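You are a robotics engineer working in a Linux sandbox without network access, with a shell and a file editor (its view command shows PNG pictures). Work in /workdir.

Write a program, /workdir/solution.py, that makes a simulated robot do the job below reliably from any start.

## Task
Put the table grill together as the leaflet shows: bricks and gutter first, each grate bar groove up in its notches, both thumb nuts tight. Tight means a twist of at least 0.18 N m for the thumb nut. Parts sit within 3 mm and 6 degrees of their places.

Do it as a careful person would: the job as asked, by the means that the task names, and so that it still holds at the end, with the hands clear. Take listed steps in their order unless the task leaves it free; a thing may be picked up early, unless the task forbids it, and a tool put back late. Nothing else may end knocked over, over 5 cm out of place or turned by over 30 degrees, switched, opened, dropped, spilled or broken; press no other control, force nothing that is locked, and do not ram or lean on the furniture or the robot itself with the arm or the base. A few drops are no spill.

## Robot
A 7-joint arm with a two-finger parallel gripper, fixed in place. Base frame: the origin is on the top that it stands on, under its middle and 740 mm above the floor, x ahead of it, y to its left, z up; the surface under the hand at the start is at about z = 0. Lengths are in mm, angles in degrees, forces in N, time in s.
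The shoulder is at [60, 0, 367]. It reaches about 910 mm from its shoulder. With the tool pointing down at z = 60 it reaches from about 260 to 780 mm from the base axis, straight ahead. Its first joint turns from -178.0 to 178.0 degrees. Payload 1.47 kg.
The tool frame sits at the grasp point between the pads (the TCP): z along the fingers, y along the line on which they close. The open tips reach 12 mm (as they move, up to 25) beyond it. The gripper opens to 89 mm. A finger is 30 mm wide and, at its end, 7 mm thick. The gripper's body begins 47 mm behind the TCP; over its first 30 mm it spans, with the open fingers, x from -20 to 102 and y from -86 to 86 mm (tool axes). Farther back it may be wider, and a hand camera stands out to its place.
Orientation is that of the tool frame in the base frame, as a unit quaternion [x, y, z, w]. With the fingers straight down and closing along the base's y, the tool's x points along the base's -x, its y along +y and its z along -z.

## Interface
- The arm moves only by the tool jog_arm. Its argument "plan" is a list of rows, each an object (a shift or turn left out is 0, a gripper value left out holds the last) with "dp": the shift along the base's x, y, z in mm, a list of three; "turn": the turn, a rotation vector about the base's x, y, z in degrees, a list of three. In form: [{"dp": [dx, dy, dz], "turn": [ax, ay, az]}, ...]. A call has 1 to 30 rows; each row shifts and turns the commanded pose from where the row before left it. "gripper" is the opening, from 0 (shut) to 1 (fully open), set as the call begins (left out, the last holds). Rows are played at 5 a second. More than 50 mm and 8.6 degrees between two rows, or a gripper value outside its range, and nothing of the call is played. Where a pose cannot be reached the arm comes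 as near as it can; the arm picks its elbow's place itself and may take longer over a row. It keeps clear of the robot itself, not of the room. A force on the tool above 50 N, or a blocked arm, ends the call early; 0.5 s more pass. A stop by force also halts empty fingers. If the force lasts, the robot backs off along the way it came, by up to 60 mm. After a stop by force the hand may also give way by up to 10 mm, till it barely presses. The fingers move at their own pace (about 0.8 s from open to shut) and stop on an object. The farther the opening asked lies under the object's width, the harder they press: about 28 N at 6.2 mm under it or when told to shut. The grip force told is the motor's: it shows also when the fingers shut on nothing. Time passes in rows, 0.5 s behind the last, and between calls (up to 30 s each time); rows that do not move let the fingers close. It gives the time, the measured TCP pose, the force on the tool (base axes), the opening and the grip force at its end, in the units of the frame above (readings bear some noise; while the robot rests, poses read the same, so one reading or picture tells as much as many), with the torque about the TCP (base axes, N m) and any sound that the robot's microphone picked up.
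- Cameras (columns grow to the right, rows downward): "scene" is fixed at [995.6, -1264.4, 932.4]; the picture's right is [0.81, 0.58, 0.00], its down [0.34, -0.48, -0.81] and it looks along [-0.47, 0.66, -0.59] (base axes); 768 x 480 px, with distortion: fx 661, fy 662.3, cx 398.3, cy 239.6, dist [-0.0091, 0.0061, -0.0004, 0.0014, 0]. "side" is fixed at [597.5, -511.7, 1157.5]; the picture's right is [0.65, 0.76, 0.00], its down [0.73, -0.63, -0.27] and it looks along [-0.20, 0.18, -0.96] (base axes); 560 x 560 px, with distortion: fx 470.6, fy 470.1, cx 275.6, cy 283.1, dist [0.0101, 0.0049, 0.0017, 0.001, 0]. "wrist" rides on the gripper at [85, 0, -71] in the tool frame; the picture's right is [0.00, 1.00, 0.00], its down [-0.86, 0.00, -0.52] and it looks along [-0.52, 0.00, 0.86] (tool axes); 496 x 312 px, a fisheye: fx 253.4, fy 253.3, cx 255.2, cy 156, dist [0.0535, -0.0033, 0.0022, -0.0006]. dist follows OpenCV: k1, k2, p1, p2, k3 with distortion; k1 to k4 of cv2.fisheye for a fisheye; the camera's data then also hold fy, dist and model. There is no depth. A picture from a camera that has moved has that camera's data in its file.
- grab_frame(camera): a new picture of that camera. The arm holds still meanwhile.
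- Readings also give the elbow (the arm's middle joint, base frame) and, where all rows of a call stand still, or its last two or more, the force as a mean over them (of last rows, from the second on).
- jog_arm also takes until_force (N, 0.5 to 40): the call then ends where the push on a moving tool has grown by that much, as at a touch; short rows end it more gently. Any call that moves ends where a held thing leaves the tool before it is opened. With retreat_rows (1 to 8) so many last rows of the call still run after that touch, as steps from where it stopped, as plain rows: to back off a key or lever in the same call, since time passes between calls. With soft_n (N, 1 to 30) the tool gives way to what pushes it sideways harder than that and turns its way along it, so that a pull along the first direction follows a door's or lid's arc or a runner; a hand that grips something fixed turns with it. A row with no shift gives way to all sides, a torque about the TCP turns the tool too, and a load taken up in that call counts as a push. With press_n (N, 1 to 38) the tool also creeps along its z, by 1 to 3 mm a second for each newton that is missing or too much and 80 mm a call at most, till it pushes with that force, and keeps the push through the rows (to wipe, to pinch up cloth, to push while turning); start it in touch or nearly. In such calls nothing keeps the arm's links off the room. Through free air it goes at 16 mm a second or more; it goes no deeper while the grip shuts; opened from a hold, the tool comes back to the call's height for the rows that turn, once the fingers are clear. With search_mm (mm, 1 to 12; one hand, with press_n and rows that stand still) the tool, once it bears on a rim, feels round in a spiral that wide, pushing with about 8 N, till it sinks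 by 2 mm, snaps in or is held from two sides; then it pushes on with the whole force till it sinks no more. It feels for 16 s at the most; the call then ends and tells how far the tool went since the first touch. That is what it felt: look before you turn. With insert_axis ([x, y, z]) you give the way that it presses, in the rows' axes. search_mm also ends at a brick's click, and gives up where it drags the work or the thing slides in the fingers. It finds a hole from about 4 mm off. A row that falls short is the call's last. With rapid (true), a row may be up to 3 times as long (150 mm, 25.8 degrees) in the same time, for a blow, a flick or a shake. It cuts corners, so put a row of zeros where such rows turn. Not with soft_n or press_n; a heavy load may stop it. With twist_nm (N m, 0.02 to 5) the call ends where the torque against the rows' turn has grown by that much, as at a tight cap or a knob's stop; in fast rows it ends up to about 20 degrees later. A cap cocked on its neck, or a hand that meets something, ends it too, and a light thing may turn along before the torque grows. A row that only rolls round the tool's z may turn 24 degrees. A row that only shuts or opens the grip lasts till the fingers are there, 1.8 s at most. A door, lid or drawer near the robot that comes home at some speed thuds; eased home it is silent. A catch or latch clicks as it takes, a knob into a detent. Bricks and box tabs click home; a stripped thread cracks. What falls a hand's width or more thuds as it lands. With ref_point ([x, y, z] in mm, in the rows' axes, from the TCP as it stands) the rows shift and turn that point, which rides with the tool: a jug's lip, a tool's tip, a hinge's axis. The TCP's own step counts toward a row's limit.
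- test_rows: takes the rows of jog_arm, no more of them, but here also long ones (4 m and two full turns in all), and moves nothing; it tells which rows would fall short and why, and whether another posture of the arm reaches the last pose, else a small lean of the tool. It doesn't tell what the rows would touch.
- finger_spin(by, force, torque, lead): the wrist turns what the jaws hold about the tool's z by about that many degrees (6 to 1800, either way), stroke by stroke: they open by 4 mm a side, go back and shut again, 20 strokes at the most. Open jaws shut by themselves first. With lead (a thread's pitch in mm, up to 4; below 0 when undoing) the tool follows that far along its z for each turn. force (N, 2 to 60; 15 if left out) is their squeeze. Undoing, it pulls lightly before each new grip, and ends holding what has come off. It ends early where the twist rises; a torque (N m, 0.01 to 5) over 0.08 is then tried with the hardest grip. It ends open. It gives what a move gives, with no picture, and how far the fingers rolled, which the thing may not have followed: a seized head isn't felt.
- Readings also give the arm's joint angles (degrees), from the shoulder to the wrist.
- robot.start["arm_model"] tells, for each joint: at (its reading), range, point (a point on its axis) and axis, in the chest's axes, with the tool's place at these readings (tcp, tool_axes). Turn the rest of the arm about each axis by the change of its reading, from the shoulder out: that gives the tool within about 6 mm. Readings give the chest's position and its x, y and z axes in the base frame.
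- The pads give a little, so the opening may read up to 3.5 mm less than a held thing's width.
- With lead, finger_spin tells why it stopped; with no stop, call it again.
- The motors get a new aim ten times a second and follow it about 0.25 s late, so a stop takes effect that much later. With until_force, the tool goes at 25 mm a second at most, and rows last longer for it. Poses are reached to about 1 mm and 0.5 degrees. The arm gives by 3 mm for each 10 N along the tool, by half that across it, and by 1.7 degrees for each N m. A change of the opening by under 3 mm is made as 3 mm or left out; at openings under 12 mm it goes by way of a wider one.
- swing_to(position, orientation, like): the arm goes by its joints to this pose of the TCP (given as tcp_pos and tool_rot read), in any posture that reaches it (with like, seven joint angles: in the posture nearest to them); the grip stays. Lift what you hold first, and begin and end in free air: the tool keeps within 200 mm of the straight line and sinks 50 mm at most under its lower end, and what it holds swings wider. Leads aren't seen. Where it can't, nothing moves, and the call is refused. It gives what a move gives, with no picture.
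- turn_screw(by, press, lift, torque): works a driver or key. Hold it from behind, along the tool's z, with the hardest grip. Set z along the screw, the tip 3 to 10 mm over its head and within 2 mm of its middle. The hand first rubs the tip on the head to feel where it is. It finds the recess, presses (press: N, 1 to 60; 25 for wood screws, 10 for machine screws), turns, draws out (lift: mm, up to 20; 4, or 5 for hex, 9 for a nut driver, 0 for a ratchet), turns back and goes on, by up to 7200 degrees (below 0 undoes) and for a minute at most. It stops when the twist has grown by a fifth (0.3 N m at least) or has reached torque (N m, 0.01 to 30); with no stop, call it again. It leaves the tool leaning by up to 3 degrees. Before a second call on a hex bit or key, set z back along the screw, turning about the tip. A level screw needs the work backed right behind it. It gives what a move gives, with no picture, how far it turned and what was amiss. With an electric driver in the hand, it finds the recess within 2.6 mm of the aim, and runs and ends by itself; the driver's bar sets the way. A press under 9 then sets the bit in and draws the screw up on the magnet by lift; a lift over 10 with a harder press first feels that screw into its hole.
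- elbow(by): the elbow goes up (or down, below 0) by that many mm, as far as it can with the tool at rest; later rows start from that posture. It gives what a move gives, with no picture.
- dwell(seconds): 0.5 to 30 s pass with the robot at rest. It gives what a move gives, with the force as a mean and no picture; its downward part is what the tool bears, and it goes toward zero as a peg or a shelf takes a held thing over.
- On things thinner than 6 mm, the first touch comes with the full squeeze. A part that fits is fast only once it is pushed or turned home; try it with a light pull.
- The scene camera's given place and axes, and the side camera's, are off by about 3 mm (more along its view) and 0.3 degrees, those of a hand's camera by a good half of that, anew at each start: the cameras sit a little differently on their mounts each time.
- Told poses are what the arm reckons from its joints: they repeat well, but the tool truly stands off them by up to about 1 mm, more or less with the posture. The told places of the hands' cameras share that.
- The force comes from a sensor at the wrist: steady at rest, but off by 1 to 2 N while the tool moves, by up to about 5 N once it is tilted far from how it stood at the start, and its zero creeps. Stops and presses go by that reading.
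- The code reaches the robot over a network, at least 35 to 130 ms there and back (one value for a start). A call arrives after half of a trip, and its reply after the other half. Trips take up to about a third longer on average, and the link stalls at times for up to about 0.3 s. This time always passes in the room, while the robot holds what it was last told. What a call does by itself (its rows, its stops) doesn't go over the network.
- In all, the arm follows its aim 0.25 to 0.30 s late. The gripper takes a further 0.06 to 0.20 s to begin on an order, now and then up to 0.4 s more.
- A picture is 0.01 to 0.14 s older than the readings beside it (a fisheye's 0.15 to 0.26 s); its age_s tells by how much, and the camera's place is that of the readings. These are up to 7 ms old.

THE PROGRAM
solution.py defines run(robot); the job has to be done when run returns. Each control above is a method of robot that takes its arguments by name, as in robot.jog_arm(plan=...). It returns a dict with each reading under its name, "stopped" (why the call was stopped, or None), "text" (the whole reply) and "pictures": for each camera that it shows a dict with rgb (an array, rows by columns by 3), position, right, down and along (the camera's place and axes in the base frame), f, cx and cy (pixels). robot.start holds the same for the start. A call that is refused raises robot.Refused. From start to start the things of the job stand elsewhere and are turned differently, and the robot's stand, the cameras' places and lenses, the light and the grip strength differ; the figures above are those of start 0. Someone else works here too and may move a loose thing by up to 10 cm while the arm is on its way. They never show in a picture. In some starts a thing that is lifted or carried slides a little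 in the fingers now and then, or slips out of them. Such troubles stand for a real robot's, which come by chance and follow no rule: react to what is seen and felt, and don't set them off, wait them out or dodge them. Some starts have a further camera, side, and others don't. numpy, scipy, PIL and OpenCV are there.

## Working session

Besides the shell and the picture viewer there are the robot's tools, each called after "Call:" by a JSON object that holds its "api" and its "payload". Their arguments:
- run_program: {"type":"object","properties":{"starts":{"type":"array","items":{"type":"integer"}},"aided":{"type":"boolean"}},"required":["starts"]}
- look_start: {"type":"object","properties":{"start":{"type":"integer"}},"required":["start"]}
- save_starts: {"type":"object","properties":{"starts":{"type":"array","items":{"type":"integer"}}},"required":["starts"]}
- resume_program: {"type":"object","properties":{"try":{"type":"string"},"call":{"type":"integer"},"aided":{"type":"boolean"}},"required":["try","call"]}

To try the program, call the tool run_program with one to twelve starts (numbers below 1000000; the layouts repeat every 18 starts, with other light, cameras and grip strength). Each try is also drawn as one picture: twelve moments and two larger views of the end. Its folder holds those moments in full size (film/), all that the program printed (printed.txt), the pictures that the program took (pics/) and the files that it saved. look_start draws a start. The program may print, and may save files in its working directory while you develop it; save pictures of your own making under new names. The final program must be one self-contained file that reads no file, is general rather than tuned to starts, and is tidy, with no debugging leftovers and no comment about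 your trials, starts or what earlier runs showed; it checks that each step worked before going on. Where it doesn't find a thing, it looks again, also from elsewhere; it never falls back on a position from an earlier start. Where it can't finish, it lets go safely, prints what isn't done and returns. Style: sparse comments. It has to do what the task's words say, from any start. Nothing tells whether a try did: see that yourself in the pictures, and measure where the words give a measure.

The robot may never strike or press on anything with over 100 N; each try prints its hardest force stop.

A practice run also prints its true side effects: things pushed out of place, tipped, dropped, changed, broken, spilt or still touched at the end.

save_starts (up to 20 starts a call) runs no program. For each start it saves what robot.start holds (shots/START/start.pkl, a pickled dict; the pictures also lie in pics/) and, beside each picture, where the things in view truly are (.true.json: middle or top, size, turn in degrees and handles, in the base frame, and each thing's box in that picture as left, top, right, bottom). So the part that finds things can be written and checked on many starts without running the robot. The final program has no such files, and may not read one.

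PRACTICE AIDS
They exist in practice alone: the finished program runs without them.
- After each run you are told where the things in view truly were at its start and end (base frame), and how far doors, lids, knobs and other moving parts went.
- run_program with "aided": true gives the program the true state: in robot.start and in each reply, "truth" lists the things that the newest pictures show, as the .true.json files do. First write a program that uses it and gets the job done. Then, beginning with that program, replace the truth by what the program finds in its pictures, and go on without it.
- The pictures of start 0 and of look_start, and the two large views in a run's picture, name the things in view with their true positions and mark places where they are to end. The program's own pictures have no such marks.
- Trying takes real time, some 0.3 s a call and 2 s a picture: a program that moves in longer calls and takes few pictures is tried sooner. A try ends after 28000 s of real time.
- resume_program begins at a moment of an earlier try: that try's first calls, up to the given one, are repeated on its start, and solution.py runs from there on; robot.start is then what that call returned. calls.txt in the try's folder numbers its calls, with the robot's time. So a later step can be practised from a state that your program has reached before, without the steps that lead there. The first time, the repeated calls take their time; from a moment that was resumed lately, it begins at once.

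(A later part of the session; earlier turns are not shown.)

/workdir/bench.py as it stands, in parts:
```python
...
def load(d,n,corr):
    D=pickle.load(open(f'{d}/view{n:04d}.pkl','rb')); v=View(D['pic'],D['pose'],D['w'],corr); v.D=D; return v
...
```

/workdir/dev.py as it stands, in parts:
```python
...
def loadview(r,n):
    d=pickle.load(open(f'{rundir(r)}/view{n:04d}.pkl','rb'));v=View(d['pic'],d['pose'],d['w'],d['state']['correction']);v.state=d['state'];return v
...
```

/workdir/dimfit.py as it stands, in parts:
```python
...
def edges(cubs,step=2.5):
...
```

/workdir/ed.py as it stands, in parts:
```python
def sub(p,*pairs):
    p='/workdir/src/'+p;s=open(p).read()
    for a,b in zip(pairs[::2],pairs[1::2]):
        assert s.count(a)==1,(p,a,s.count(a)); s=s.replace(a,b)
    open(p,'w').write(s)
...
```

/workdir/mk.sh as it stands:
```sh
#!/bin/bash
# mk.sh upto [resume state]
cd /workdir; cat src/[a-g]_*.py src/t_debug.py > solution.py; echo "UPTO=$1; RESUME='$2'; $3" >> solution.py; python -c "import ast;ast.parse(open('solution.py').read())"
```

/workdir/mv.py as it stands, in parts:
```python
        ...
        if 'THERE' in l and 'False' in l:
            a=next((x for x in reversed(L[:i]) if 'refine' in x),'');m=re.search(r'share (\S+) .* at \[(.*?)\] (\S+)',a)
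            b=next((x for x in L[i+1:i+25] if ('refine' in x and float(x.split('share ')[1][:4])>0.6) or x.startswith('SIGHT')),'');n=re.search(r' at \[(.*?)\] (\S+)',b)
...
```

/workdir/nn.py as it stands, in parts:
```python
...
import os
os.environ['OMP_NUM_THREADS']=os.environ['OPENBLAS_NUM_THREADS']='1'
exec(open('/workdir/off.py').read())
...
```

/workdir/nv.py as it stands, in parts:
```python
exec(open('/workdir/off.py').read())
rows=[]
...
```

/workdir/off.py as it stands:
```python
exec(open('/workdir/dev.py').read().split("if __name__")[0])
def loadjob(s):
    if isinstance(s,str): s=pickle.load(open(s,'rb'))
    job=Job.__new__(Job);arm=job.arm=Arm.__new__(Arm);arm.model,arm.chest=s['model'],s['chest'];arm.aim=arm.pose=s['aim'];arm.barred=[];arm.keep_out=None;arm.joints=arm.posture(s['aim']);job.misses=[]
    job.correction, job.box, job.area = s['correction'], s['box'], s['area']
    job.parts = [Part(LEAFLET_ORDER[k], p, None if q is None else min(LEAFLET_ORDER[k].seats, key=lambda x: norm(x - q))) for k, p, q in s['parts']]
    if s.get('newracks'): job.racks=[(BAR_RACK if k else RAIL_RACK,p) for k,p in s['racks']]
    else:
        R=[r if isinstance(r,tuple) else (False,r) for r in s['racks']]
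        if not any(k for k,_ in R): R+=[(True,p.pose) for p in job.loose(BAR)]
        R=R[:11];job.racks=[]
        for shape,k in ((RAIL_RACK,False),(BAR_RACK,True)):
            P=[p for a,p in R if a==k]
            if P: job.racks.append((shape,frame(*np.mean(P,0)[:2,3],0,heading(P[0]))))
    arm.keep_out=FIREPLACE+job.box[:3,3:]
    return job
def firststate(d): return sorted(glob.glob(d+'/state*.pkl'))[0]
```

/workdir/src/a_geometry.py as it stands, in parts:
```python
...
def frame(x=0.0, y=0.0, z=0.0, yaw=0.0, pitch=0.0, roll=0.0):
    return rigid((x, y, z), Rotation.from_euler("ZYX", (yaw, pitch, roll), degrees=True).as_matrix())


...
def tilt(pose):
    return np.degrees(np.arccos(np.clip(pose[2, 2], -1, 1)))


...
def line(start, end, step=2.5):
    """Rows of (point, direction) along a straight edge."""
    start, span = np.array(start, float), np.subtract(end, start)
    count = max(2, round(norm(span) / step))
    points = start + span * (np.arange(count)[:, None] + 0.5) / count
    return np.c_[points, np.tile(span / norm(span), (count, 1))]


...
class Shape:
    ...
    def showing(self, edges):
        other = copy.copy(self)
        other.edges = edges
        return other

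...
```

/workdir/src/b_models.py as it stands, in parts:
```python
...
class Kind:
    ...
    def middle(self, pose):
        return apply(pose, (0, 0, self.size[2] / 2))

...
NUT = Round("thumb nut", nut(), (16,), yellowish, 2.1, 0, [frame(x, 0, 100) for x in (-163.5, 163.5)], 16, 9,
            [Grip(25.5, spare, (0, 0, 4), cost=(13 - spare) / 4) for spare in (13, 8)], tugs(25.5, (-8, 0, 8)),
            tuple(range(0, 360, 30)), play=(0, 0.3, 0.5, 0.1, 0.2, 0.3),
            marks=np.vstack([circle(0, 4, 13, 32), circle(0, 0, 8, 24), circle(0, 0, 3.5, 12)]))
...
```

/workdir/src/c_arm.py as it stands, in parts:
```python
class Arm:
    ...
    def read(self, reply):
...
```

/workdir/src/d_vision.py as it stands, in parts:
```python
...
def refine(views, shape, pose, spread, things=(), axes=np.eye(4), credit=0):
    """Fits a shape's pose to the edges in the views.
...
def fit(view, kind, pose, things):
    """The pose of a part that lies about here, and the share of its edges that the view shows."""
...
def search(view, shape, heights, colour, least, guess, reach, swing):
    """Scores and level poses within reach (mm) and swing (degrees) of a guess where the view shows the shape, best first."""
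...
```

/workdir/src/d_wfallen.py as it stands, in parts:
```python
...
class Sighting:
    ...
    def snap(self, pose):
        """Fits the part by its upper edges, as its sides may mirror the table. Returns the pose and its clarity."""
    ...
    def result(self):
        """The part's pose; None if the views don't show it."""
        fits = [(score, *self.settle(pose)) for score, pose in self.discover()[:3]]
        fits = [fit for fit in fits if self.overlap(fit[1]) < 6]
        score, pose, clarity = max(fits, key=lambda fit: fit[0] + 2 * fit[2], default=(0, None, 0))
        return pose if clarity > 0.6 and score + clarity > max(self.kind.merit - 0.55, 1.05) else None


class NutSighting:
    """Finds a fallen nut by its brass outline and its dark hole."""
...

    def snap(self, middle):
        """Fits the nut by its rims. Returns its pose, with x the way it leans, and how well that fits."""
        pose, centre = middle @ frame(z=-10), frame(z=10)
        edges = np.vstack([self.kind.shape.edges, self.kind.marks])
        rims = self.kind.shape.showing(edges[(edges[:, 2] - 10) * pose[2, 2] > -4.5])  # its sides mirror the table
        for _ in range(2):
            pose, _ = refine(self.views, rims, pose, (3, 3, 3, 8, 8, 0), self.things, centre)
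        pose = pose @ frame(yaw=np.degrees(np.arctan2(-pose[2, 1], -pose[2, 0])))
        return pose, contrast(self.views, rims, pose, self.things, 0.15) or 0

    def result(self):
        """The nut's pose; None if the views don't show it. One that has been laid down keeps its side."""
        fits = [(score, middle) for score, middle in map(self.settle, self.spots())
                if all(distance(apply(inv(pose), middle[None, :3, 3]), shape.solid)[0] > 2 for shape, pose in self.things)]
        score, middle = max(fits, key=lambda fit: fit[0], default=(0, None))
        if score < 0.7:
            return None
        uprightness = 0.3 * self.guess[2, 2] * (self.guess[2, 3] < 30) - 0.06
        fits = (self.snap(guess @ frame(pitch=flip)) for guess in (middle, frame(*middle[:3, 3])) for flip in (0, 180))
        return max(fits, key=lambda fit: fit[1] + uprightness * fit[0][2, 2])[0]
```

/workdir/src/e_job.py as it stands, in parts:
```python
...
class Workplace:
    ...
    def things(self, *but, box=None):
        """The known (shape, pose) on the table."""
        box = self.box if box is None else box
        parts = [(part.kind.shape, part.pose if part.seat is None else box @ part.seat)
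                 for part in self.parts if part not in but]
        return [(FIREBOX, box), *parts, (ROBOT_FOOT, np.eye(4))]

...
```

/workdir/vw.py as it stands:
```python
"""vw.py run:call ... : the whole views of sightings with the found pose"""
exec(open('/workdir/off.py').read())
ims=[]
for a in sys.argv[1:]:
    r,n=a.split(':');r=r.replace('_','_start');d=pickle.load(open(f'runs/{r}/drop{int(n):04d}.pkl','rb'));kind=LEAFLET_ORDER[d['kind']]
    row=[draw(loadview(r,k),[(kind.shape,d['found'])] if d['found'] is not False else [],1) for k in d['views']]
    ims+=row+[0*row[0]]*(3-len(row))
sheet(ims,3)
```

View /workdir/v/a.png

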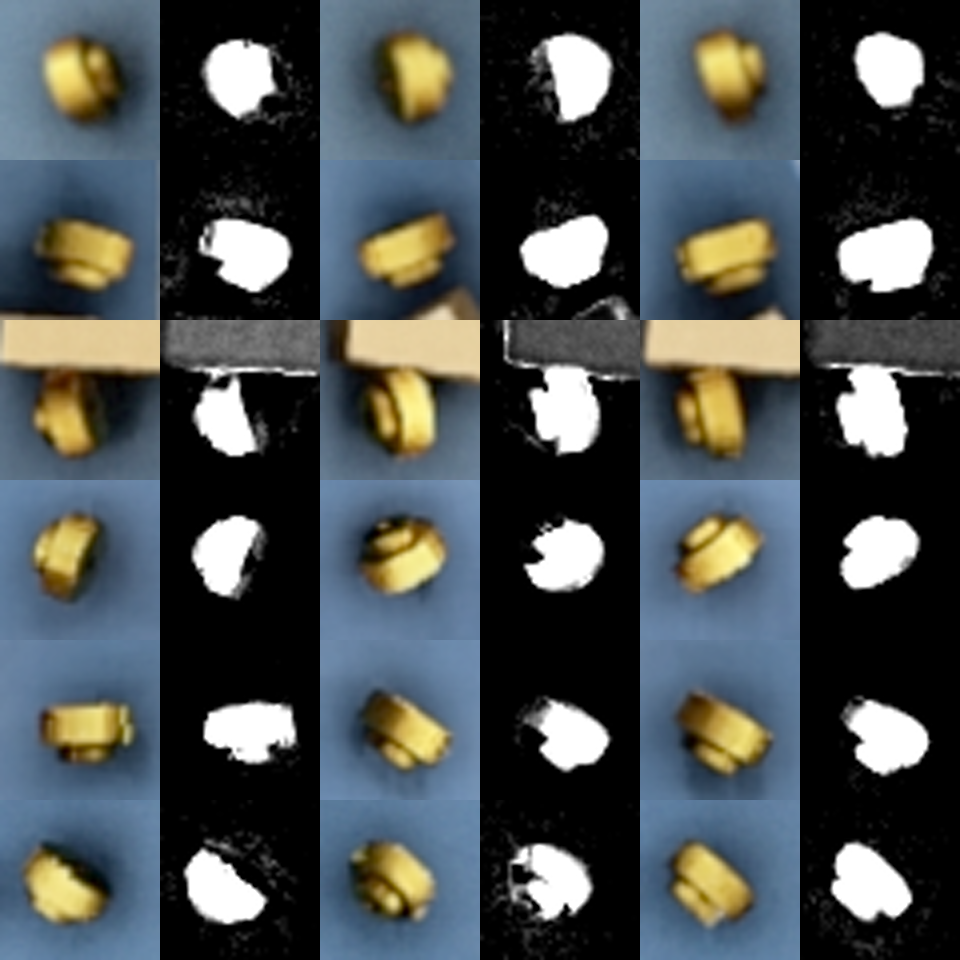

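```bash
cd /workdir; cp -r src src_old046; cat ed.py; cat dev.py | head -40; python - <<'E'
from ed import *
sub('d_wfallen.py',
"""        rims = self.kind.shape.showing(edges[(edges[:, 2] - 10) * pose[2, 2] > -4.5])  # its sides mirror the table
""","""        rims = self.kind.shape.showing(edges[(edges[:, :3] - (0, 0, 10)) @ pose[2, :3] > -4.5])  # below, it is dark
""")
E
./mk.sh 7 '' ''
cat > nn2.py <<'E'
import os
os.environ['OMP_NUM_THREADS']=os.environ['OPENBLAS_NUM_THREADS']='1'
exec(open('/workdir/off.py').read())
import re
def one(line):
    key,s=line.split()[:2];r,n=key.split(':');r=r.replace('_','_start');d=pickle.load(open(f'runs/{r}/drop{n}.pkl','rb'))
    V=[loadview(r,k) for k in d['views']];job=loadjob(V[0].state);part=job.parts[d['part']]
    S=NutSighting(V,NUT,d['fell'],job.things(part)+job.racks)
    p=np.array(re.search(r'\[(.*?)\]',line).group(1).split(),float)
    fits=sorted((S.snap(frame(*p[:2],13,yaw,90)) for yaw in range(0,360,20)),key=lambda f:-f[1])
    return f'{key} {s} {p} '+' '.join(f'{c:.2f} {NUT.middle(q).round().astype(int)} a{np.degrees(np.arctan2(q[1,2],q[0,2])):.0f} t{tilt(q):.0f} |' for q,c in fits[:3])
L=[l for l in open('nn.txt') if 0.45<float(l.split()[1])<0.86 and 470<int(re.search(r'\[ *(\d+)',l).group(1))<520 and l[:3] in('041','046')]+[l for l in open('nn.txt') if l.startswith(('041_1:024','041_2:024','041_1:025'))]
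from multiprocessing import Pool
with Pool(2) as p: print(*p.map(one,L,1),sep='\n')
E
time python nn2.py
```

```text
def sub(p,*pairs):
    p='/workdir/src/'+p;s=open(p).read()
    for a,b in zip(pairs[::2],pairs[1::2]):
        assert s.count(a)==1,(p,a,s.count(a)); s=s.replace(a,b)
    open(p,'w').write(s)
def cut(p,a,b,new):
    p='/workdir/src/'+p;s=open(p).read();assert s.count(a)==1,(a,s.count(a));i=s.index(a);j=s.index(b,i+1) if b else len(s)
    open(p,'w').write(s[:i]+new+s[j:])
import pickle,glob,json,time,sys
SCORES=[]
for f in sorted(glob.glob('/workdir/src/[a-g]_*.py')): exec(compile(open(f).read().replace('        best[(np.abs(apply','        SCORES.append(best.max()); best[(np.abs(apply'),f,'exec'))
np.set_printoptions(precision=2,suppress=True,linewidth=200)
def survey(s,corr=np.eye(4)):
    return {d['name']:View(d['pic'],d['pose'],d['w'],corr) for d in pickle.load(open(glob.glob(f'/workdir/runs/00[89]_start{s}/survey.pkl')[0],'rb'))}
def truth(s):
    T={}
    for c in('scene','side'):
        try: t=json.load(open(f'/workdir/shots/{s}/pics/000_{c}.true.json'))['things']
        except FileNotFoundError: continue
        for x in t: T[(x['name'],tuple(x['centre']))]=x['yaw']
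    return T
def xyy(p): return np.r_[p[:3,3],heading(p)]
def draw(view,items,s=2,things=()):
    im=cv2.resize(np.ascontiguousarray(view.image[:,:,::-1]).astype('u1'),None,fx=s,fy=s,interpolation=cv2.INTER_CUBIC)
    for k,(shape,pose) in enumerate(items):
        P=apply(pose,shape.edges[:,:3]);P=P[view.shows(P,[*items,*things])]
        for p in view.project(P): cv2.circle(im,tuple(np.round(p*s+(s-1)/2).astype(int)),0,[(0,255,0),(0,0,255),(255,0,255)][k%3],-1)
    return im
def sheet(ims,cols,out='/workdir/v/a.png'):
    ims=list(ims)
    while len(ims)%cols: ims.append(0*ims[0])
    cv2.imwrite(out,np.vstack([np.hstack(ims[i:i+cols]) for i in range(0,len(ims),cols)]))
def rundir(r): return r if r.startswith('/') else (glob.glob(f'/workdir/runs/{r}') or glob.glob(f'/workdir/runs/{r}*'))[0]
def loadview(r,n):
    d=pickle.load(open(f'{rundir(r)}/view{n:04d}.pkl','rb'));v=View(d['pic'],d['pose'],d['w'],d['state']['correction']);v.state=d['state'];return v
def fits(r,n):
    f=open(f'{rundir(r)}/fits.pkl','rb');o=[]
    try:
        while 1:
            x=pickle.load(f)
            if x[0]==n:o.append(x[1:])
    except EOFError: return o
SH={k.name:k.shape for k in LEAFLET_ORDER};SH['box']=FIREBOX
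def show(r,ns,cols=2,s=2,marks=True):
    ims=[]
    for n in ns:
        v=loadview(r,n);im=draw(v,[(SH[k],q) for k,p,q in fits(r,n)] if marks else [],s);cv2.putText(im,f'{r} {n}',(4,16),0,0.5,(0,255,255),1);ims.append(im)
    sheet(ims,cols)
041_0:0121 0.75 [ 517. -242.   15.] 0.64 [ 516 -245   14] a76 t87 | 0.64 [ 516 -245   14] a76 t87 | 0.63 [ 517 -245   14] a78 t87 |
041_0:0226 0.79 [ 518. -242.   13.] 0.56 [ 513 -246    5] a70 t92 | 0.56 [ 513 -246    5] a70 t92 | 0.52 [ 521 -248   12] a79 t96 |
041_0:0236 0.83 [ 518. -242.   11.] 0.67 [ 515 -246   10] a76 t92 | 0.65 [ 515 -246    9] a76 t92 | 0.64 [ 518 -246   11] a81 t89 |
041_0:0257 0.70 [ 510. -248.   20.] 0.67 [ 514 -251   13] a129 t89 | 0.66 [ 514 -251   13] a127 t88 | 0.60 [ 513 -251   13] a120 t89 |
041_0:0267 0.70 [ 512. -247.   15.] 0.66 [ 513 -252   14] a128 t88 | 0.66 [ 513 -252   14] a127 t89 | 0.53 [ 513 -252   13] a145 t88 |
041_0:0277 0.79 [ 510. -246.   19.] 0.68 [ 514 -252   12] a127 t89 | 0.68 [ 513 -252   12] a124 t89 | 0.65 [ 513 -252   13] a121 t90 |
041_0:0287 0.79 [ 516. -254.   14.] 0.57 [ 510 -257   12] a-20 t87 | 0.56 [ 513 -252   12] a-51 t86 | 0.52 [ 512 -256   10] a-4 t90 |
041_0:0297 0.81 [ 510. -250.   11.] 0.67 [ 510 -256    9] a134 t99 | 0.64 [ 509 -256    9] a130 t97 | 0.50 [ 513 -250   11] a-109 t90 |
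041_0:0307 0.77 [ 509. -249.   15.] 0.63 [ 511 -252   15] a127 t85 | 0.62 [ 511 -252   15] a128 t86 | 0.59 [ 511 -251   14] a124 t85 |
041_0:0328 0.71 [ 503. -257.   18.] 0.70 [ 505 -261   15] a148 t89 | 0.66 [ 505 -261   15] a148 t90 | 0.63 [ 506 -260   14] a142 t90 |
041_0:0338 0.70 [ 502. -257.   16.] 0.65 [ 505 -261   17] a148 t92 | 0.60 [ 503 -261   16] a92 t102 | 0.56 [ 503 -261   16] a93 t100 |
041_0:0378 0.80 [ 501. -258.   16.] 0.76 [ 503 -260   13] a141 t86 | 0.75 [ 502 -260   13] a140 t85 | 0.75 [ 502 -259   13] a140 t85 |
041_2:0303 0.75 [ 500. -175.   11.] 0.67 [ 497 -173   12] a-33 t87 | 0.65 [ 497 -173    9] a-31 t88 | 0.63 [ 496 -175   10] a-32 t86 |
041_2:0313 0.74 [ 501. -176.   17.] 0.58 [ 498 -176   12] a-30 t74 | 0.57 [ 498 -176   12] a-31 t73 | 0.51 [ 499 -174   12] a-44 t80 |
041_2:0692 0.72 [ 500. -175.   20.] 0.66 [ 496 -174   12] a-46 t85 | 0.60 [ 498 -175   11] a134 t88 | 0.58 [ 498 -175   12] a135 t87 |
041_2:0712 0.74 [ 498. -177.   22.] 0.65 [ 496 -173   12] a-45 t99 | 0.64 [ 496 -172   12] a-45 t99 | 0.63 [ 498 -175   12] a135 t78 |
041_2:0722 0.75 [ 499. -176.   16.] 0.63 [ 495 -175   14] a-48 t91 | 0.62 [ 496 -174   12] a-47 t91 | 0.57 [ 496 -175   12] a-38 t84 |
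041_2:0743 0.70 [ 504. -180.   20.] 0.60 [ 500 -177   12] a-49 t87 | 0.53 [ 502 -181   13] a-47 t71 | 0.52 [ 502 -180   12] a130 t91 |
041_2:0753 0.81 [ 497. -175.   20.] 0.57 [ 498 -177   18] a117 t83 | 0.54 [ 500 -178    6] a138 t89 | 0.52 [ 497 -181   11] a21 t97 |
041_2:0773 0.70 [ 494. -176.   20.] 0.59 [ 498 -179   16] a135 t85 | 0.53 [ 499 -177   14] a160 t87 | 0.51 [ 500 -177   13] a163 t92 |
041_2:0783 0.59 [ 500. -173.    3.] 0.77 [ 499 -170   17] a-38 t112 | 0.67 [ 506 -170   12] a170 t94 | 0.62 [ 500 -175   14] a35 t75 |
041_2:0813 0.76 [ 493. -177.   19.] 0.62 [ 498 -179   15] a117 t80 | 0.60 [ 499 -179   15] a136 t80 | 0.53 [ 498 -178   11] a-41 t92 |
041_2:0823 0.71 [ 504. -181.   16.] 0.59 [ 502 -180   12] a-45 t71 | 0.58 [ 503 -179   11] a-51 t74 | 0.56 [ 501 -181   12] a-33 t76 |
041_3:0217 0.69 [ 484. -192.   20.] 0.64 [ 481 -195   11] a57 t85 | 0.59 [ 480 -193    9] a69 t85 | 0.59 [ 479 -193   11] a52 t85 |
041_3:0237 0.62 [ 480. -191.   15.] 0.60 [ 480 -194    8] a-124 t85 | 0.58 [ 477 -193   13] a10 t103 | 0.58 [ 478 -194   11] a62 t87 |
041_3:0247 0.73 [ 473. -197.   18.] 0.61 [ 476 -194   15] a-120 t83 | 0.57 [ 476 -194   16] a-99 t83 | 0.54 [ 475 -194   15] a-75 t86 |
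041_3:0267 0.57 [ 479. -195.   11.] 0.75 [ 481 -192   11] a-124 t83 | 0.72 [ 480 -195   11] a57 t94 | 0.70 [ 480 -195   11] a55 t93 |
041_3:0277 0.69 [ 479. -199.   20.] 0.62 [ 482 -194   13] a61 t78 | 0.60 [ 479 -195   17] a-103 t87 | 0.60 [ 481 -195   16] a-133 t79 |
041_3:0297 0.75 [ 475. -197.   15.] 0.69 [ 482 -195   11] a63 t89 | 0.68 [ 480 -194   14] a-124 t87 | 0.67 [ 481 -194   13] a-132 t92 |
041_3:0307 0.68 [ 481. -190.   16.] 0.61 [ 480 -192   11] a51 t75 | 0.60 [ 482 -193   10] a61 t75 | 0.52 [ 483 -189   12] a-112 t104 |
046_76:1362 0.65 [ 490. -225.   17.] 0.58 [ 485 -226   12] a-15 t91 | 0.56 [ 486 -225   11] a-17 t89 | 0.56 [ 489 -226   11] a168 t82 |
046_76:1372 0.64 [ 491. -225.   16.] 0.55 [ 487 -225   13] a-11 t82 | 0.55 [ 487 -227   13] a-5 t83 | 0.52 [ 487 -227   13] a38 t83 |
046_76:1392 0.64 [ 482. -226.   16.] 0.58 [ 485 -224   14] a-4 t92 | 0.58 [ 485 -226   18] a159 t90 | 0.57 [ 485 -225   13] a-13 t95 |
046_76:1402 0.61 [ 490. -228.   21.] 0.66 [ 491 -227   11] a-26 t69 | 0.63 [ 488 -225   12] a172 t79 | 0.61 [ 484 -225   13] a-8 t101 |
046_76:1412 0.77 [ 491. -227.   17.] 0.63 [ 486 -225   12] a-19 t88 | 0.59 [ 487 -224   12] a-21 t87 | 0.54 [ 490 -231   18] a10 t81 |
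046_76:1422 0.67 [ 490. -226.   19.] 0.63 [ 485 -225   11] a-11 t94 | 0.62 [ 485 -225   11] a-12 t93 | 0.57 [ 488 -226   11] a168 t80 |
046_76:1432 0.47 [ 489. -224.   16.] 0.68 [ 488 -227   11] a165 t76 | 0.65 [ 491 -227   11] a-178 t94 | 0.63 [ 490 -226   12] a-175 t92 |
046_76:1442 0.70 [ 481. -226.   18.] 0.63 [ 486 -226   17] a172 t92 | 0.63 [ 485 -225   18] a-176 t91 | 0.60 [ 484 -225   18] a-171 t91 |
041_1:0244 0.80 [ 441. -295.   20.] 0.64 [ 439 -292   12] a-71 t84 | 0.60 [ 440 -295   13] a109 t91 | 0.59 [ 439 -293   12] a-70 t79 |
041_1:0254 0.74 [ 440. -296.   13.] 0.50 [ 439 -295   13] a29 t94 | 0.48 [ 444 -295   12] a-80 t68 | 0.47 [ 440 -294   10] a-67 t72 |
041_2:0240 0.78 [ 407. -146.   18.] 0.68 [ 411 -145   11] a-167 t88 | 0.66 [ 411 -145   11] a-168 t88 | 0.62 [ 410 -145   12] a17 t80 |
real	0m37.596s
user	1m12.858s
sys	0m0.253s
```

```bash
cd /workdir; python - <<'E'
from ed import *
sub('d_wfallen.py',
"    def snap(self, middle):\n","    def snap(self, middle, spread=(3, 3, 3, 8, 8, 0)):\n",
"refine(self.views, rims, pose, (3, 3, 3, 8, 8, 0), self.things, centre)","refine(self.views, rims, pose, spread, self.things, centre)",
"        if score < 0.7:\n","        if score < 0.55:\n",
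"""        return max(fits, key=lambda fit: fit[1] + uprightness * fit[0][2, 2])[0]
""","""        pose, clarity = max(fits, key=lambda fit: fit[1] + uprightness * fit[0][2, 2])
        if score < 0.9 and clarity < 0.68 and middle[2, 3] < 26:
            on_rim = (frame(*middle[:2, 3], 13, yaw, 90) @ frame(z=z) for yaw in range(0, 360, 20) for z in (-3, 0, 3))
            pose, clarity = max((self.snap(guess, (0.2, 3, 3, 10, 0.2, 0)) for guess in on_rim), key=lambda fit: fit[1])
        return pose if score + clarity > 1.15 else None
""")
E
cat > nn2.py <<'E'
import os
os.environ['OMP_NUM_THREADS']=os.environ['OPENBLAS_NUM_THREADS']='1'
exec(open('/workdir/off.py').read())
import re
def one(line):
    key,s=line.split()[:2];r,n=key.split(':');r=r.replace('_','_start');d=pickle.load(open(f'runs/{r}/drop{n}.pkl','rb'))
    V=[loadview(r,k) for k in d['views']];job=loadjob(V[0].state);part=job.parts[d['part']]
    S=NutSighting(V,NUT,d['fell'],job.things(part)+job.racks)
    q=S.result()
    if q is None: return f'{key} {s} -'
    return f'{key} {s} {NUT.middle(q).round().astype(int)} a{np.degrees(np.arctan2(q[1,2],q[0,2])):.0f} t{tilt(q):.0f}'
L=[l for l in open('nn.txt') if 0.54<float(l.split()[1])<0.9]
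from multiprocessing import Pool
with Pool(2) as p: R=p.map(one,L,1)
for i in range(0,len(R),3): print(' | '.join(R[i:i+3]))
E
time python nn2.py
```

```text
034_46:1463 0.86 [ 294 -235   88] a23 t104 | 034_46:1550 0.57 - | 034_46:1581 0.59 -
034_46:1601 0.57 - | 034_46:1939 0.58 [ 361 -148  104] a86 t26 | 039_55:1250 0.55 -
039_55:1290 0.86 [ 362 -412  106] a134 t36 | 039_56:1286 0.89 [ 255 -483  107] a82 t180 | 039_56:1371 0.89 [ 254 -482  109] a-150 t178
039_56:1381 0.59 [ 254 -483  107] a109 t177 | 039_59:1562 0.82 [586 -97   6] a125 t170 | 040_58:1061 0.57 -
040_58:1071 0.57 - | 040_58:1111 0.56 - | 041_0:0111 0.69 [409 -75  33] a-114 t152
041_0:0121 0.75 [ 517 -246   13] a78 t90 | 041_0:0131 0.85 [409 -72  32] a-91 t153 | 041_0:0156 0.57 -
041_0:0166 0.71 [294  -6  30] a96 t98 | 041_0:0186 0.74 [274 -53  32] a91 t111 | 041_0:0196 0.56 -
041_0:0216 0.65 [354 -71  32] a91 t67 | 041_0:0226 0.79 [ 516 -243   13] a30 t90 | 041_0:0236 0.83 [ 517 -246   13] a80 t90
041_0:0257 0.70 [ 514 -251   13] a129 t90 | 041_0:0267 0.70 [ 513 -251   13] a128 t90 | 041_0:0277 0.79 [ 514 -252   13] a126 t90
041_0:0287 0.79 [ 514 -251   13] a128 t90 | 041_0:0297 0.81 [ 513 -252   13] a132 t90 | 041_0:0307 0.77 [ 513 -251   13] a131 t90
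041_0:0328 0.71 [ 505 -261   13] a150 t90 | 041_0:0338 0.70 [ 506 -260   13] a148 t90 | 041_0:0348 0.60 -
041_0:0358 0.68 [288 -62  31] a-74 t126 | 041_0:0378 0.80 [ 503 -261   13] a141 t90 | 041_0:0388 0.75 [445 -77  33] a-90 t160
041_0:0409 0.62 - | 041_0:0419 0.60 - | 041_0:0429 0.59 -
041_0:0449 0.59 - | 041_0:0459 0.58 - | 041_0:0469 0.56 -
041_0:0535 0.84 [ 394 -187    8] a-7 t2 | 041_0:0555 0.85 [ 393 -187    6] a23 t1 | 041_0:0628 0.87 [ 395 -187    6] a-86 t7
041_1:0244 0.80 [ 440 -294   13] a110 t90 | 041_1:0254 0.74 [ 436 -292   13] a-64 t90 | 041_2:0240 0.78 [ 411 -146   13] a-165 t90
041_2:0303 0.75 [ 496 -174   13] a-31 t90 | 041_2:0313 0.74 [ 496 -174   13] a-27 t90 | 041_2:0692 0.72 [ 496 -174   13] a-48 t90
041_2:0702 0.65 [326 -19  13] a89 t90 | 041_2:0712 0.74 [ 497 -177   13] a121 t90 | 041_2:0722 0.75 [ 495 -175   13] a-48 t90
041_2:0743 0.70 [ 500 -177   13] a-47 t90 | 041_2:0753 0.81 [ 500 -178   13] a-44 t90 | 041_2:0763 0.70 [382 -12  13] a-86 t90
041_2:0773 0.70 [ 500 -178   13] a-44 t90 | 041_2:0783 0.59 [ 501 -176   13] a-51 t90 | 041_2:0793 0.70 [298 -21  13] a-78 t90
041_2:0803 0.57 [320 -65  13] a102 t90 | 041_2:0813 0.76 [ 500 -177   13] a-45 t90 | 041_2:0823 0.71 [ 500 -178   13] a-45 t90
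041_3:0217 0.69 [ 481 -192   13] a-122 t90 | 041_3:0227 0.63 - | 041_3:0237 0.62 [ 477 -194   13] a64 t90
041_3:0247 0.73 [ 479 -195   13] a57 t90 | 041_3:0257 0.64 - | 041_3:0267 0.57 [ 481 -192   13] a-121 t90
041_3:0277 0.69 [ 481 -196   13] a67 t90 | 041_3:0287 0.60 - | 041_3:0297 0.75 [ 480 -194   13] a-131 t90
041_3:0307 0.68 [ 480 -192   13] a-120 t90 | 046_76:1362 0.65 [ 486 -226   13] a-13 t90 | 046_76:1372 0.64 [ 486 -227   13] a-2 t90
046_76:1382 0.59 - | 046_76:1392 0.64 [ 485 -225   13] a-17 t90 | 046_76:1402 0.61 [ 485 -225   13] a-11 t90
046_76:1412 0.77 [ 486 -225   13] a-19 t90 | 046_76:1422 0.67 [ 486 -225   13] a-11 t90 | 046_76:1442 0.70 [ 489 -225   13] a177 t90
real	3m52.555s
user	7m22.566s
sys	0m9.609s
```

```bash
cd /workdir; cat dr.py | head -30; grep -nE "^(FELL|SIGHT|SETTLED|TRANSFER|SHOVE|DRAWN|PUT BACK|DONE|  HELD|  THERE)" runs/046_start79/log.txt | awk -F: '$1>0' | sed -n '/FELL/,$p' | cut -c1-150 | tail -90
```

```text
"""one line per fall"""
import sys,re,glob
tot=[0,0]
for d in sorted(sum((glob.glob(f'/workdir/runs/{p}*') for p in sys.argv[1].split(',')),[])):
    cur=None;out=[];err=''
    for l in open(d+'/log.txt'):
        if l.startswith('FORCED'): f=l.split()[-1]; cur=(cur or '')+f' <F{f}>'
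        elif 'left the tool' in l: cur=(cur or '')+' <slip>'
        if l.startswith('FELL'): cur=(cur or '')+f' {l.split()[1]}:'+l.split(' from')[0].split()[-1]
        if cur is None: continue
        if l.startswith('SIGHT'):
            m=re.search(r'(True|False) \[.*?\] \[(.*?)\] h (\S+) tilt (\S+) y_z (\S+) true (.*)',l)
            p=[float(x) for x in m.group(2).split()];t=eval(m.group(6))
            bad=t and sum((a-b)**2 for a,b in zip(p,t[0]))>64
            cur+=' s' if m.group(1)=='False' else f' S({p[0]:.0f},{p[1]:.0f},{p[2]:.0f},t{m.group(4)})'+('?' if bad else '') if 'S(' not in cur.split('T')[-1] or bad else ' S'
        if l.startswith('TRANSFER'): cur+=' T' if 'True' in l else ' t'
        if l.startswith('DRAWN') or l.startswith('SHOVE'): cur+=' D'
        if l.startswith('  LOWER False'): cur+=' L!'
        if l.startswith('  SEATED False'): cur+=' NS'
        if l.startswith('  TRY') and 'nut' in cur: last=float(l.split(']')[0].split()[-1].strip('['))
        if l.startswith('  LOWER True') and 'nut' in cur and abs(last)>0.5: cur+=f' z{last:.0f}'
        if l.startswith('REFUSED'): cur+=' REF'
        if 'leant' in l: cur+=' LEANT'
        if l.startswith('DONE'):
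            ok='GAVEUP' not in l;tot[ok]+=1
            out.append(('  ok ' if ok else '  XX ')+re.sub(r'( s){3,}',lambda m:f' s*{len(m.group(0))//2}',cur)+('' if ok else ' '+l.split('Trouble:')[1].strip()[-22:]));cur=None
        if 'Trouble:' in l or 'Error' in l: err=l.strip()[-70:]
    if cur: out.append('  XX '+re.sub(r'( s){3,}',lambda m:f' s*{len(m.group(0))//2}',cur)+' END '+err);tot[0]+=1
    print(d.split('/')[-1]);print('\n'.join(o[:520] for o in out if len(sys.argv)<3 or 'XX' in o or '?' in o))
print('failed, ok',tot)
2337:SIGHT grate bar False [1314, 1317, 1320] [476.7  -9.8  20.1] h 89 tilt 94 y_z 0.99 true None
2352:SIGHT grate bar False [1324, 1327, 1330] [ 174.2 -200.6   20. ] h 4 tilt 0 y_z 0.00 true None
2367:SIGHT grate bar True [1334, 1337, 1340] [ 392.1 -285.6   54.3] h 91 tilt 77 y_z 0.97 true None
2381:SIGHT grate bar False [1344, 1347, 1350] [ 392.1 -285.6   54.3] h 91 tilt 77 y_z 0.97 true None
2460:FELL 1360 grate bar from [ 133. -574.   12.]
2475:SIGHT grate bar False [1364, 1367, 1370] [ 133.1 -574.4   20. ] h 92 tilt 0 y_z 0.00 true None
2490:SIGHT grate bar False [1374, 1377, 1380] [ 263.1 -574.4   20. ] h 92 tilt 0 y_z 0.00 true None
2505:SIGHT grate bar False [1384, 1387, 1390] [ 198.1 -461.8   20. ] h 92 tilt 0 y_z 0.00 true None
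2520:SIGHT grate bar False [1394, 1397, 1400] [ 198.1 -687.    20. ] h 92 tilt 0 y_z 0.00 true None
2534:SIGHT grate bar True [1404, 1407, 1410] [ 347.3 -571.6   28.8] h 0 tilt 92 y_z 1.00 true None
2549:SIGHT grate bar False [1414, 1417, 1420] [ 347.3 -571.6   28.8] h 0 tilt 92 y_z 1.00 true None
2564:SIGHT grate bar False [1424, 1427, 1430] [ 263.1 -349.2   20. ] h 92 tilt 0 y_z 0.00 true None
2744:FELL 1455 grate bar from [ 419. -564.   12.]
2757:SIGHT grate bar False [1459, 1462, 1465] [ 419.1 -563.9   20. ] h -180 tilt 0 y_z 0.00 true None
2772:SIGHT grate bar False [1469, 1472, 1475] [ 549.1 -563.9   20. ] h -180 tilt 0 y_z 0.00 true None
2787:SIGHT grate bar False [1479, 1482, 1485] [ 484.1 -451.3   20. ] h -180 tilt 0 y_z 0.00 true None
2802:SIGHT grate bar False [1489, 1492, 1495] [ 354.1 -451.3   20. ] h -180 tilt 0 y_z 0.00 true None
2817:SIGHT grate bar False [1499, 1502, 1505] [ 289.1 -563.9   20. ] h -180 tilt 0 y_z 0.00 true None
2832:SIGHT grate bar False [1509, 1512, 1515] [ 354.1 -676.5   20. ] h -180 tilt 0 y_z 0.00 true None
2847:SIGHT grate bar False [1519, 1522, 1525] [ 484.1 -676.5   20. ] h -180 tilt 0 y_z 0.00 true None
2862:SIGHT grate bar False [1529, 1532, 1535] [ 549.1 -338.8   20. ] h -180 tilt 0 y_z 0.00 true None
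2877:SIGHT grate bar True [1539, 1542, 1545] [ 411.3 -271.1   13.9] h -89 tilt 179 y_z 0.02 true None
2892:SIGHT grate bar False [1549, 1552, 1555] [ 411.3 -271.1   13.9] h -89 tilt 179 y_z 0.02 true None
2907:SIGHT grate bar False [1559, 1562, 1565] [ 159.1 -563.9   20. ] h -180 tilt 0 y_z 0.00 true None
2986:FELL 1575 grate bar from [ 133. -575.   12.]
3001:SIGHT grate bar False [1579, 1582, 1585] [ 133.  -574.6   20. ] h 92 tilt 0 y_z 0.00 true None
3016:SIGHT grate bar False [1589, 1592, 1595] [ 263.  -574.6   20. ] h 92 tilt 0 y_z 0.00 true None
3031:SIGHT grate bar False [1599, 1602, 1605] [ 198. -462.   20.] h 92 tilt 0 y_z 0.00 true None
3046:SIGHT grate bar False [1609, 1612, 1615] [ 198.  -687.1   20. ] h 92 tilt 0 y_z 0.00 true None
3061:SIGHT grate bar True [1619, 1622, 1625] [ 383.8 -570.    28.7] h -180 tilt 104 y_z -0.97 true None
3075:SIGHT grate bar False [1629, 1632, 1635] [ 383.8 -570.    28.7] h -180 tilt 104 y_z -0.97 true None
3090:SIGHT grate bar False [1639, 1642, 1645] [ 263.  -349.4   20. ] h 92 tilt 0 y_z 0.00 true None
3135:FELL 1652 grate bar from [ 136. -573.   12.]
3150:SIGHT grate bar False [1656, 1659, 1662] [ 136.5 -573.2   20. ] h 92 tilt 0 y_z -0.00 true None
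3165:SIGHT grate bar False [1666, 1669, 1672] [ 266.5 -573.2   20. ] h 92 tilt 0 y_z -0.00 true None
3180:SIGHT grate bar False [1676, 1679, 1682] [ 201.5 -460.6   20. ] h 92 tilt 0 y_z -0.00 true None
3195:SIGHT grate bar False [1686, 1689, 1692] [ 201.5 -685.7   20. ] h 92 tilt 0 y_z -0.00 true None
3209:SIGHT grate bar True [1696, 1699, 1702] [ 418.1 -571.1   29.6] h -180 tilt 94 y_z -1.00 true None
3224:SIGHT grate bar False [1706, 1709, 1712] [ 418.1 -571.1   29.6] h -180 tilt 94 y_z -1.00 true None
3239:SIGHT grate bar False [1716, 1719, 1722] [ 266.5 -348.    20. ] h 92 tilt 0 y_z -0.00 true None
3366:FELL 1741 grate bar from [309.  25.  12.]
3381:SIGHT grate bar True [1745, 1748, 1751] [477.9 -11.5  15.2] h -84 tilt 173 y_z 0.06 true None
3395:SIGHT grate bar False [1755, 1758, 1761] [477.9 -11.5  15.2] h -84 tilt 173 y_z 0.06 true None
3409:SIGHT grate bar True [1765, 1768, 1771] [476.9 -16.8  32. ] h -89 tilt 69 y_z 0.93 true None
3422:SIGHT grate bar False [1775, 1778, 1781] [476.9 -16.8  32. ] h -89 tilt 69 y_z 0.93 true None
3431:SIGHT grate bar False [1785, 1788] [179.1  25.   20. ] h 4 tilt 0 y_z 0.00 true None
3443:SIGHT grate bar False [1792, 1795, 1798] [244.1 -87.6  20. ] h 4 tilt 0 y_z 0.00 true None
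3458:SIGHT grate bar True [1802, 1805, 1808] [477.6 -10.   18.5] h -91 tilt 95 y_z -0.99 true None
3473:SIGHT grate bar False [1812, 1815, 1818] [477.6 -10.   18.5] h -91 tilt 95 y_z -0.99 true None
3487:SIGHT grate bar False [1822, 1825, 1828] [ 179.1 -200.2   20. ] h 4 tilt 0 y_z 0.00 true None
3502:SIGHT grate bar False [1832, 1835, 1838] [ 439.1 -200.2   20. ] h 4 tilt 0 y_z 0.00 true None
3641:FELL 1857 grate bar from [305.  25.  12.]
3656:SIGHT grate bar True [1861, 1864, 1867] [475.7 -10.7  17.8] h -91 tilt 174 y_z 0.04 true None
3669:SIGHT grate bar False [1871, 1874, 1877] [475.7 -10.7  17.8] h -91 tilt 174 y_z 0.04 true None
3684:SIGHT grate bar True [1881, 1884, 1887] [477.3 -13.1  30. ] h -90 tilt 159 y_z 0.31 true None
3697:SIGHT grate bar False [1891, 1894, 1897] [477.3 -13.1  30. ] h -90 tilt 159 y_z 0.31 true None
3707:SIGHT grate bar False [1901, 1904] [174.8  24.6  20. ] h 4 tilt 0 y_z 0.00 true None
3719:SIGHT grate bar False [1908, 1911, 1914] [239.8 -88.   20. ] h 4 tilt 0 y_z 0.00 true None
3733:SIGHT grate bar True [1918, 1921, 1924] [476.3 -10.3  21.5] h 89 tilt 95 y_z 0.99 true None
3747:SIGHT grate bar False [1928, 1931, 1934] [476.3 -10.3  21.5] h 89 tilt 95 y_z 0.99 true None
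3761:SIGHT grate bar False [1938, 1941, 1944] [ 174.8 -200.6   20. ] h 4 tilt 0 y_z 0.00 true None
3776:SIGHT grate bar True [1948, 1951, 1954] [ 387.  -288.8   49.2] h 87 tilt 99 y_z 0.93 true None
3789:SIGHT grate bar False [1958, 1961, 1964] [ 387.  -288.8   49.2] h 87 tilt 99 y_z 0.93 true None
3917:FELL 1982 grate bar from [ -30. -678.   12.]
3919:SIGHT grate bar False [] [ -29.8 -677.6   20. ] h 6 tilt 0 y_z 0.00 true None
3934:SIGHT grate bar False [1987, 1990, 1993] [ 230.2 -677.6   20. ] h 6 tilt 0 y_z 0.00 true None
4080:FELL 2015 grate bar from [ 385. -357.   12.]
4094:SIGHT grate bar False [2019, 2022, 2025] [ 385.  -356.9   20. ] h 91 tilt 0 y_z -0.00 true None
4109:SIGHT grate bar False [2029, 2032, 2035] [ 515.  -356.9   20. ] h 91 tilt 0 y_z -0.00 true None
4124:SIGHT grate bar False [2039, 2042, 2045] [ 450.  -244.4   20. ] h 91 tilt 0 y_z -0.00 true None
4138:SIGHT grate bar False [2049, 2052, 2055] [ 320.  -244.4   20. ] h 91 tilt 0 y_z -0.00 true None
4152:SIGHT grate bar False [2059, 2062, 2065] [ 255.  -356.9   20. ] h 91 tilt 0 y_z -0.00 true None
4165:SIGHT grate bar False [2069, 2072, 2075] [ 320.  -469.5   20. ] h 91 tilt 0 y_z -0.00 true None
4180:SIGHT grate bar False [2079, 2082, 2085] [ 450.  -469.5   20. ] h 91 tilt 0 y_z -0.00 true None
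4192:SIGHT grate bar False [2089, 2092, 2095] [ 515.  -131.8   20. ] h 91 tilt 0 y_z -0.00 true None
4207:SIGHT grate bar False [2099, 2102, 2105] [ 255.  -131.8   20. ] h 91 tilt 0 y_z -0.00 true None
4222:SIGHT grate bar False [2109, 2112, 2115] [ 255.  -582.1   20. ] h 91 tilt 0 y_z -0.00 true None
4237:SIGHT grate bar False [2119, 2122, 2125] [ 515.  -582.1   20. ] h 91 tilt 0 y_z -0.00 true None
4386:FELL 2147 grate bar from [ 385. -357.   12.]
4401:SIGHT grate bar False [2151, 2154, 2157] [ 385.1 -356.8   20. ] h 91 tilt 0 y_z -0.00 true None
4416:SIGHT grate bar False [2161, 2164, 2167] [ 515.1 -356.8   20. ] h 91 tilt 0 y_z -0.00 true None
4430:SIGHT grate bar False [2171, 2174, 2177] [ 450.1 -244.2   20. ] h 91 tilt 0 y_z -0.00 true None
4445:SIGHT grate bar False [2181, 2184, 2187] [ 320.1 -244.2   20. ] h 91 tilt 0 y_z -0.00 true None
4459:SIGHT grate bar False [2191, 2194, 2197] [ 255.1 -356.8   20. ] h 91 tilt 0 y_z -0.00 true None
4473:SIGHT grate bar False [2201, 2204, 2207] [ 320.1 -469.4   20. ] h 91 tilt 0 y_z -0.00 true None
4488:SIGHT grate bar False [2211, 2214, 2217] [ 450.1 -469.4   20. ] h 91 tilt 0 y_z -0.00 true None
4501:SIGHT grate bar False [2221, 2224, 2227] [ 515.1 -131.7   20. ] h 91 tilt 0 y_z -0.00 true None
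4516:SIGHT grate bar False [2231, 2234, 2237] [ 255.1 -131.7   20. ] h 91 tilt 0 y_z -0.00 true None
4531:SIGHT grate bar False [2241, 2244, 2247] [ 255.1 -582.    20. ] h 91 tilt 0 y_z -0.00 true None
4546:SIGHT grate bar False [2251, 2254, 2257] [ 515.1 -582.    20. ] h 91 tilt 0 y_z -0.00 true None
```

```bash
cd /workdir; rm -f v/a.png; grep -nE "^(FELL|SIGHT|SETTLED|TRANSFER|SHOVE|DRAWN|PUT BACK|  HELD|  THERE)|left the tool" runs/046_start79/log.txt | sed -n '/FELL/,$p' | cut -c1-125 | grep -v "HELD True\|THERE" | head -48; python vw.py 046_79:1761 046_79:1751
```

```text
1028:FELL 622 grate bar from [ 232. -636.  144.]
1043:SIGHT grate bar True [626, 629, 632] [ 196.6 -633.1    8. ] h 92 tilt 180 y_z 0.00 true None
1058:SIGHT grate bar True [636, 639, 642] [ 196.3 -633.3    8. ] h 92 tilt 90 y_z -1.00 true None
1059:SETTLED False False
1077:SHOVE grate bar [ 198.75 -633.23   40.36] [-15.   0.]
1092:SIGHT grate bar False [660, 663, 666] [ 181.3 -633.3    8. ] h 92 tilt 90 y_z -1.00 true None
1107:SIGHT grate bar True [670, 673, 676] [ 181.4 -631.4    8. ] h 92 tilt 90 y_z 1.00 true None
1122:SIGHT grate bar True [680, 683, 686] [ 181.4 -631.3    8. ] h 92 tilt 90 y_z -1.00 true None
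1123:SETTLED False False
1150:PUT BACK
1151:TRANSFER True [ 471.8 -283.3    8. ] h 61 tilt 90 y_z -1.00
1166:SIGHT grate bar True [709, 712, 715] [ 477.1 -286.     8. ] h -119 tilt 90 y_z -1.00 true None
1167:SETTLED False False
1193:PUT BACK
1194:TRANSFER True [ 439.2 -118.    95.1] h 100 tilt 90 y_z 0.00
1208:  HELD False
1209:TRANSFER False [ 474.3 -309.5   13. ] h -119 tilt 0 y_z -0.00
1224:SIGHT grate bar True [749, 752, 755] [465.6  -8.    8. ] h -91 tilt 90 y_z -1.00 true None
1239:SIGHT grate bar True [759, 762, 765] [468.7  -7.8   8. ] h -91 tilt 90 y_z -1.00 true None
1240:SETTLED False False
1253:    #774 t=1267.8 jog_arm 8 {'until_force': 9} p=[463.7, -51.3, 75.7] w=0.0/23.1 F=[-0.6, 1.0, -0.7] M=[-0.07, -0.07, -0
1266:SIGHT grate bar False [778, 781, 784] [466.7  -8.   47.3] h -91 tilt 90 y_z -1.00 true None
1278:SIGHT grate bar False [788, 791, 794] [531.7 104.6  47.3] h -91 tilt 90 y_z -1.00 true None
1293:SIGHT grate bar False [798, 801, 804] [401.7 104.6  47.3] h -91 tilt 90 y_z -1.00 true None
1305:SIGHT grate bar False [808, 811, 814] [336.7  -8.   47.3] h -91 tilt 90 y_z -1.00 true None
1319:SIGHT grate bar False [818, 821, 824] [ 401.7 -120.5   47.3] h -91 tilt 90 y_z -1.00 true None
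1331:SIGHT grate bar False [828, 831, 834] [ 531.7 -120.5   47.3] h -91 tilt 90 y_z -1.00 true None
1344:SIGHT grate bar False [838, 841, 844] [206.7  -8.   47.3] h -91 tilt 90 y_z -1.00 true None
1357:SIGHT grate bar False [848, 851, 854] [ 336.7 -233.1   47.3] h -91 tilt 90 y_z -1.00 true None
1512:FELL 876 grate bar from [ 385. -357.   12.]
1526:SIGHT grate bar False [880, 883, 886] [ 385.2 -357.1   20. ] h 91 tilt 0 y_z -0.00 true None
1541:SIGHT grate bar False [890, 893, 896] [ 515.2 -357.1   20. ] h 91 tilt 0 y_z -0.00 true None
1556:SIGHT grate bar False [900, 903, 906] [ 450.2 -244.5   20. ] h 91 tilt 0 y_z -0.00 true None
1571:SIGHT grate bar False [910, 913, 916] [ 320.2 -244.5   20. ] h 91 tilt 0 y_z -0.00 true None
1586:SIGHT grate bar False [920, 923, 926] [ 255.2 -357.1   20. ] h 91 tilt 0 y_z -0.00 true None
1600:SIGHT grate bar False [930, 933, 936] [ 320.2 -469.7   20. ] h 91 tilt 0 y_z -0.00 true None
1615:SIGHT grate bar False [940, 943, 946] [ 450.2 -469.7   20. ] h 91 tilt 0 y_z -0.00 true None
1627:SIGHT grate bar False [950, 953, 956] [ 515.2 -132.    20. ] h 91 tilt 0 y_z -0.00 true None
1641:SIGHT grate bar False [960, 963, 966] [ 255.2 -132.    20. ] h 91 tilt 0 y_z -0.00 true None
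1656:SIGHT grate bar False [970, 973, 976] [ 255.2 -582.3   20. ] h 91 tilt 0 y_z -0.00 true None
1671:SIGHT grate bar True [980, 983, 986] [ 418.2 -571.5   31.9] h -180 tilt 82 y_z 0.99 true None
1686:SIGHT grate bar False [990, 993, 996] [ 418.2 -571.5   31.9] h -180 tilt 82 y_z 0.99 true None
1816:FELL 1015 grate bar from [304.  25.  12.]
1831:SIGHT grate bar True [1019, 1022, 1025] [469.1 -15.1  28.3] h -88 tilt 174 y_z 0.10 true None
1844:SIGHT grate bar False [1029, 1032, 1035] [469.1 -15.1  28.3] h -88 tilt 174 y_z 0.10 true None
1858:SIGHT grate bar True [1039, 1042, 1045] [476.1  -7.3  35. ] h 89 tilt 106 y_z 0.91 true None
1876:SIGHT grate bar False [1049, 1057, 1060] [476.1  -7.3  35. ] h 89 tilt 106 y_z 0.91 true None
1886:SIGHT grate bar False [1064, 1067] [174.5  24.6  20. ] h 4 tilt 0 y_z 0.00 true None
```

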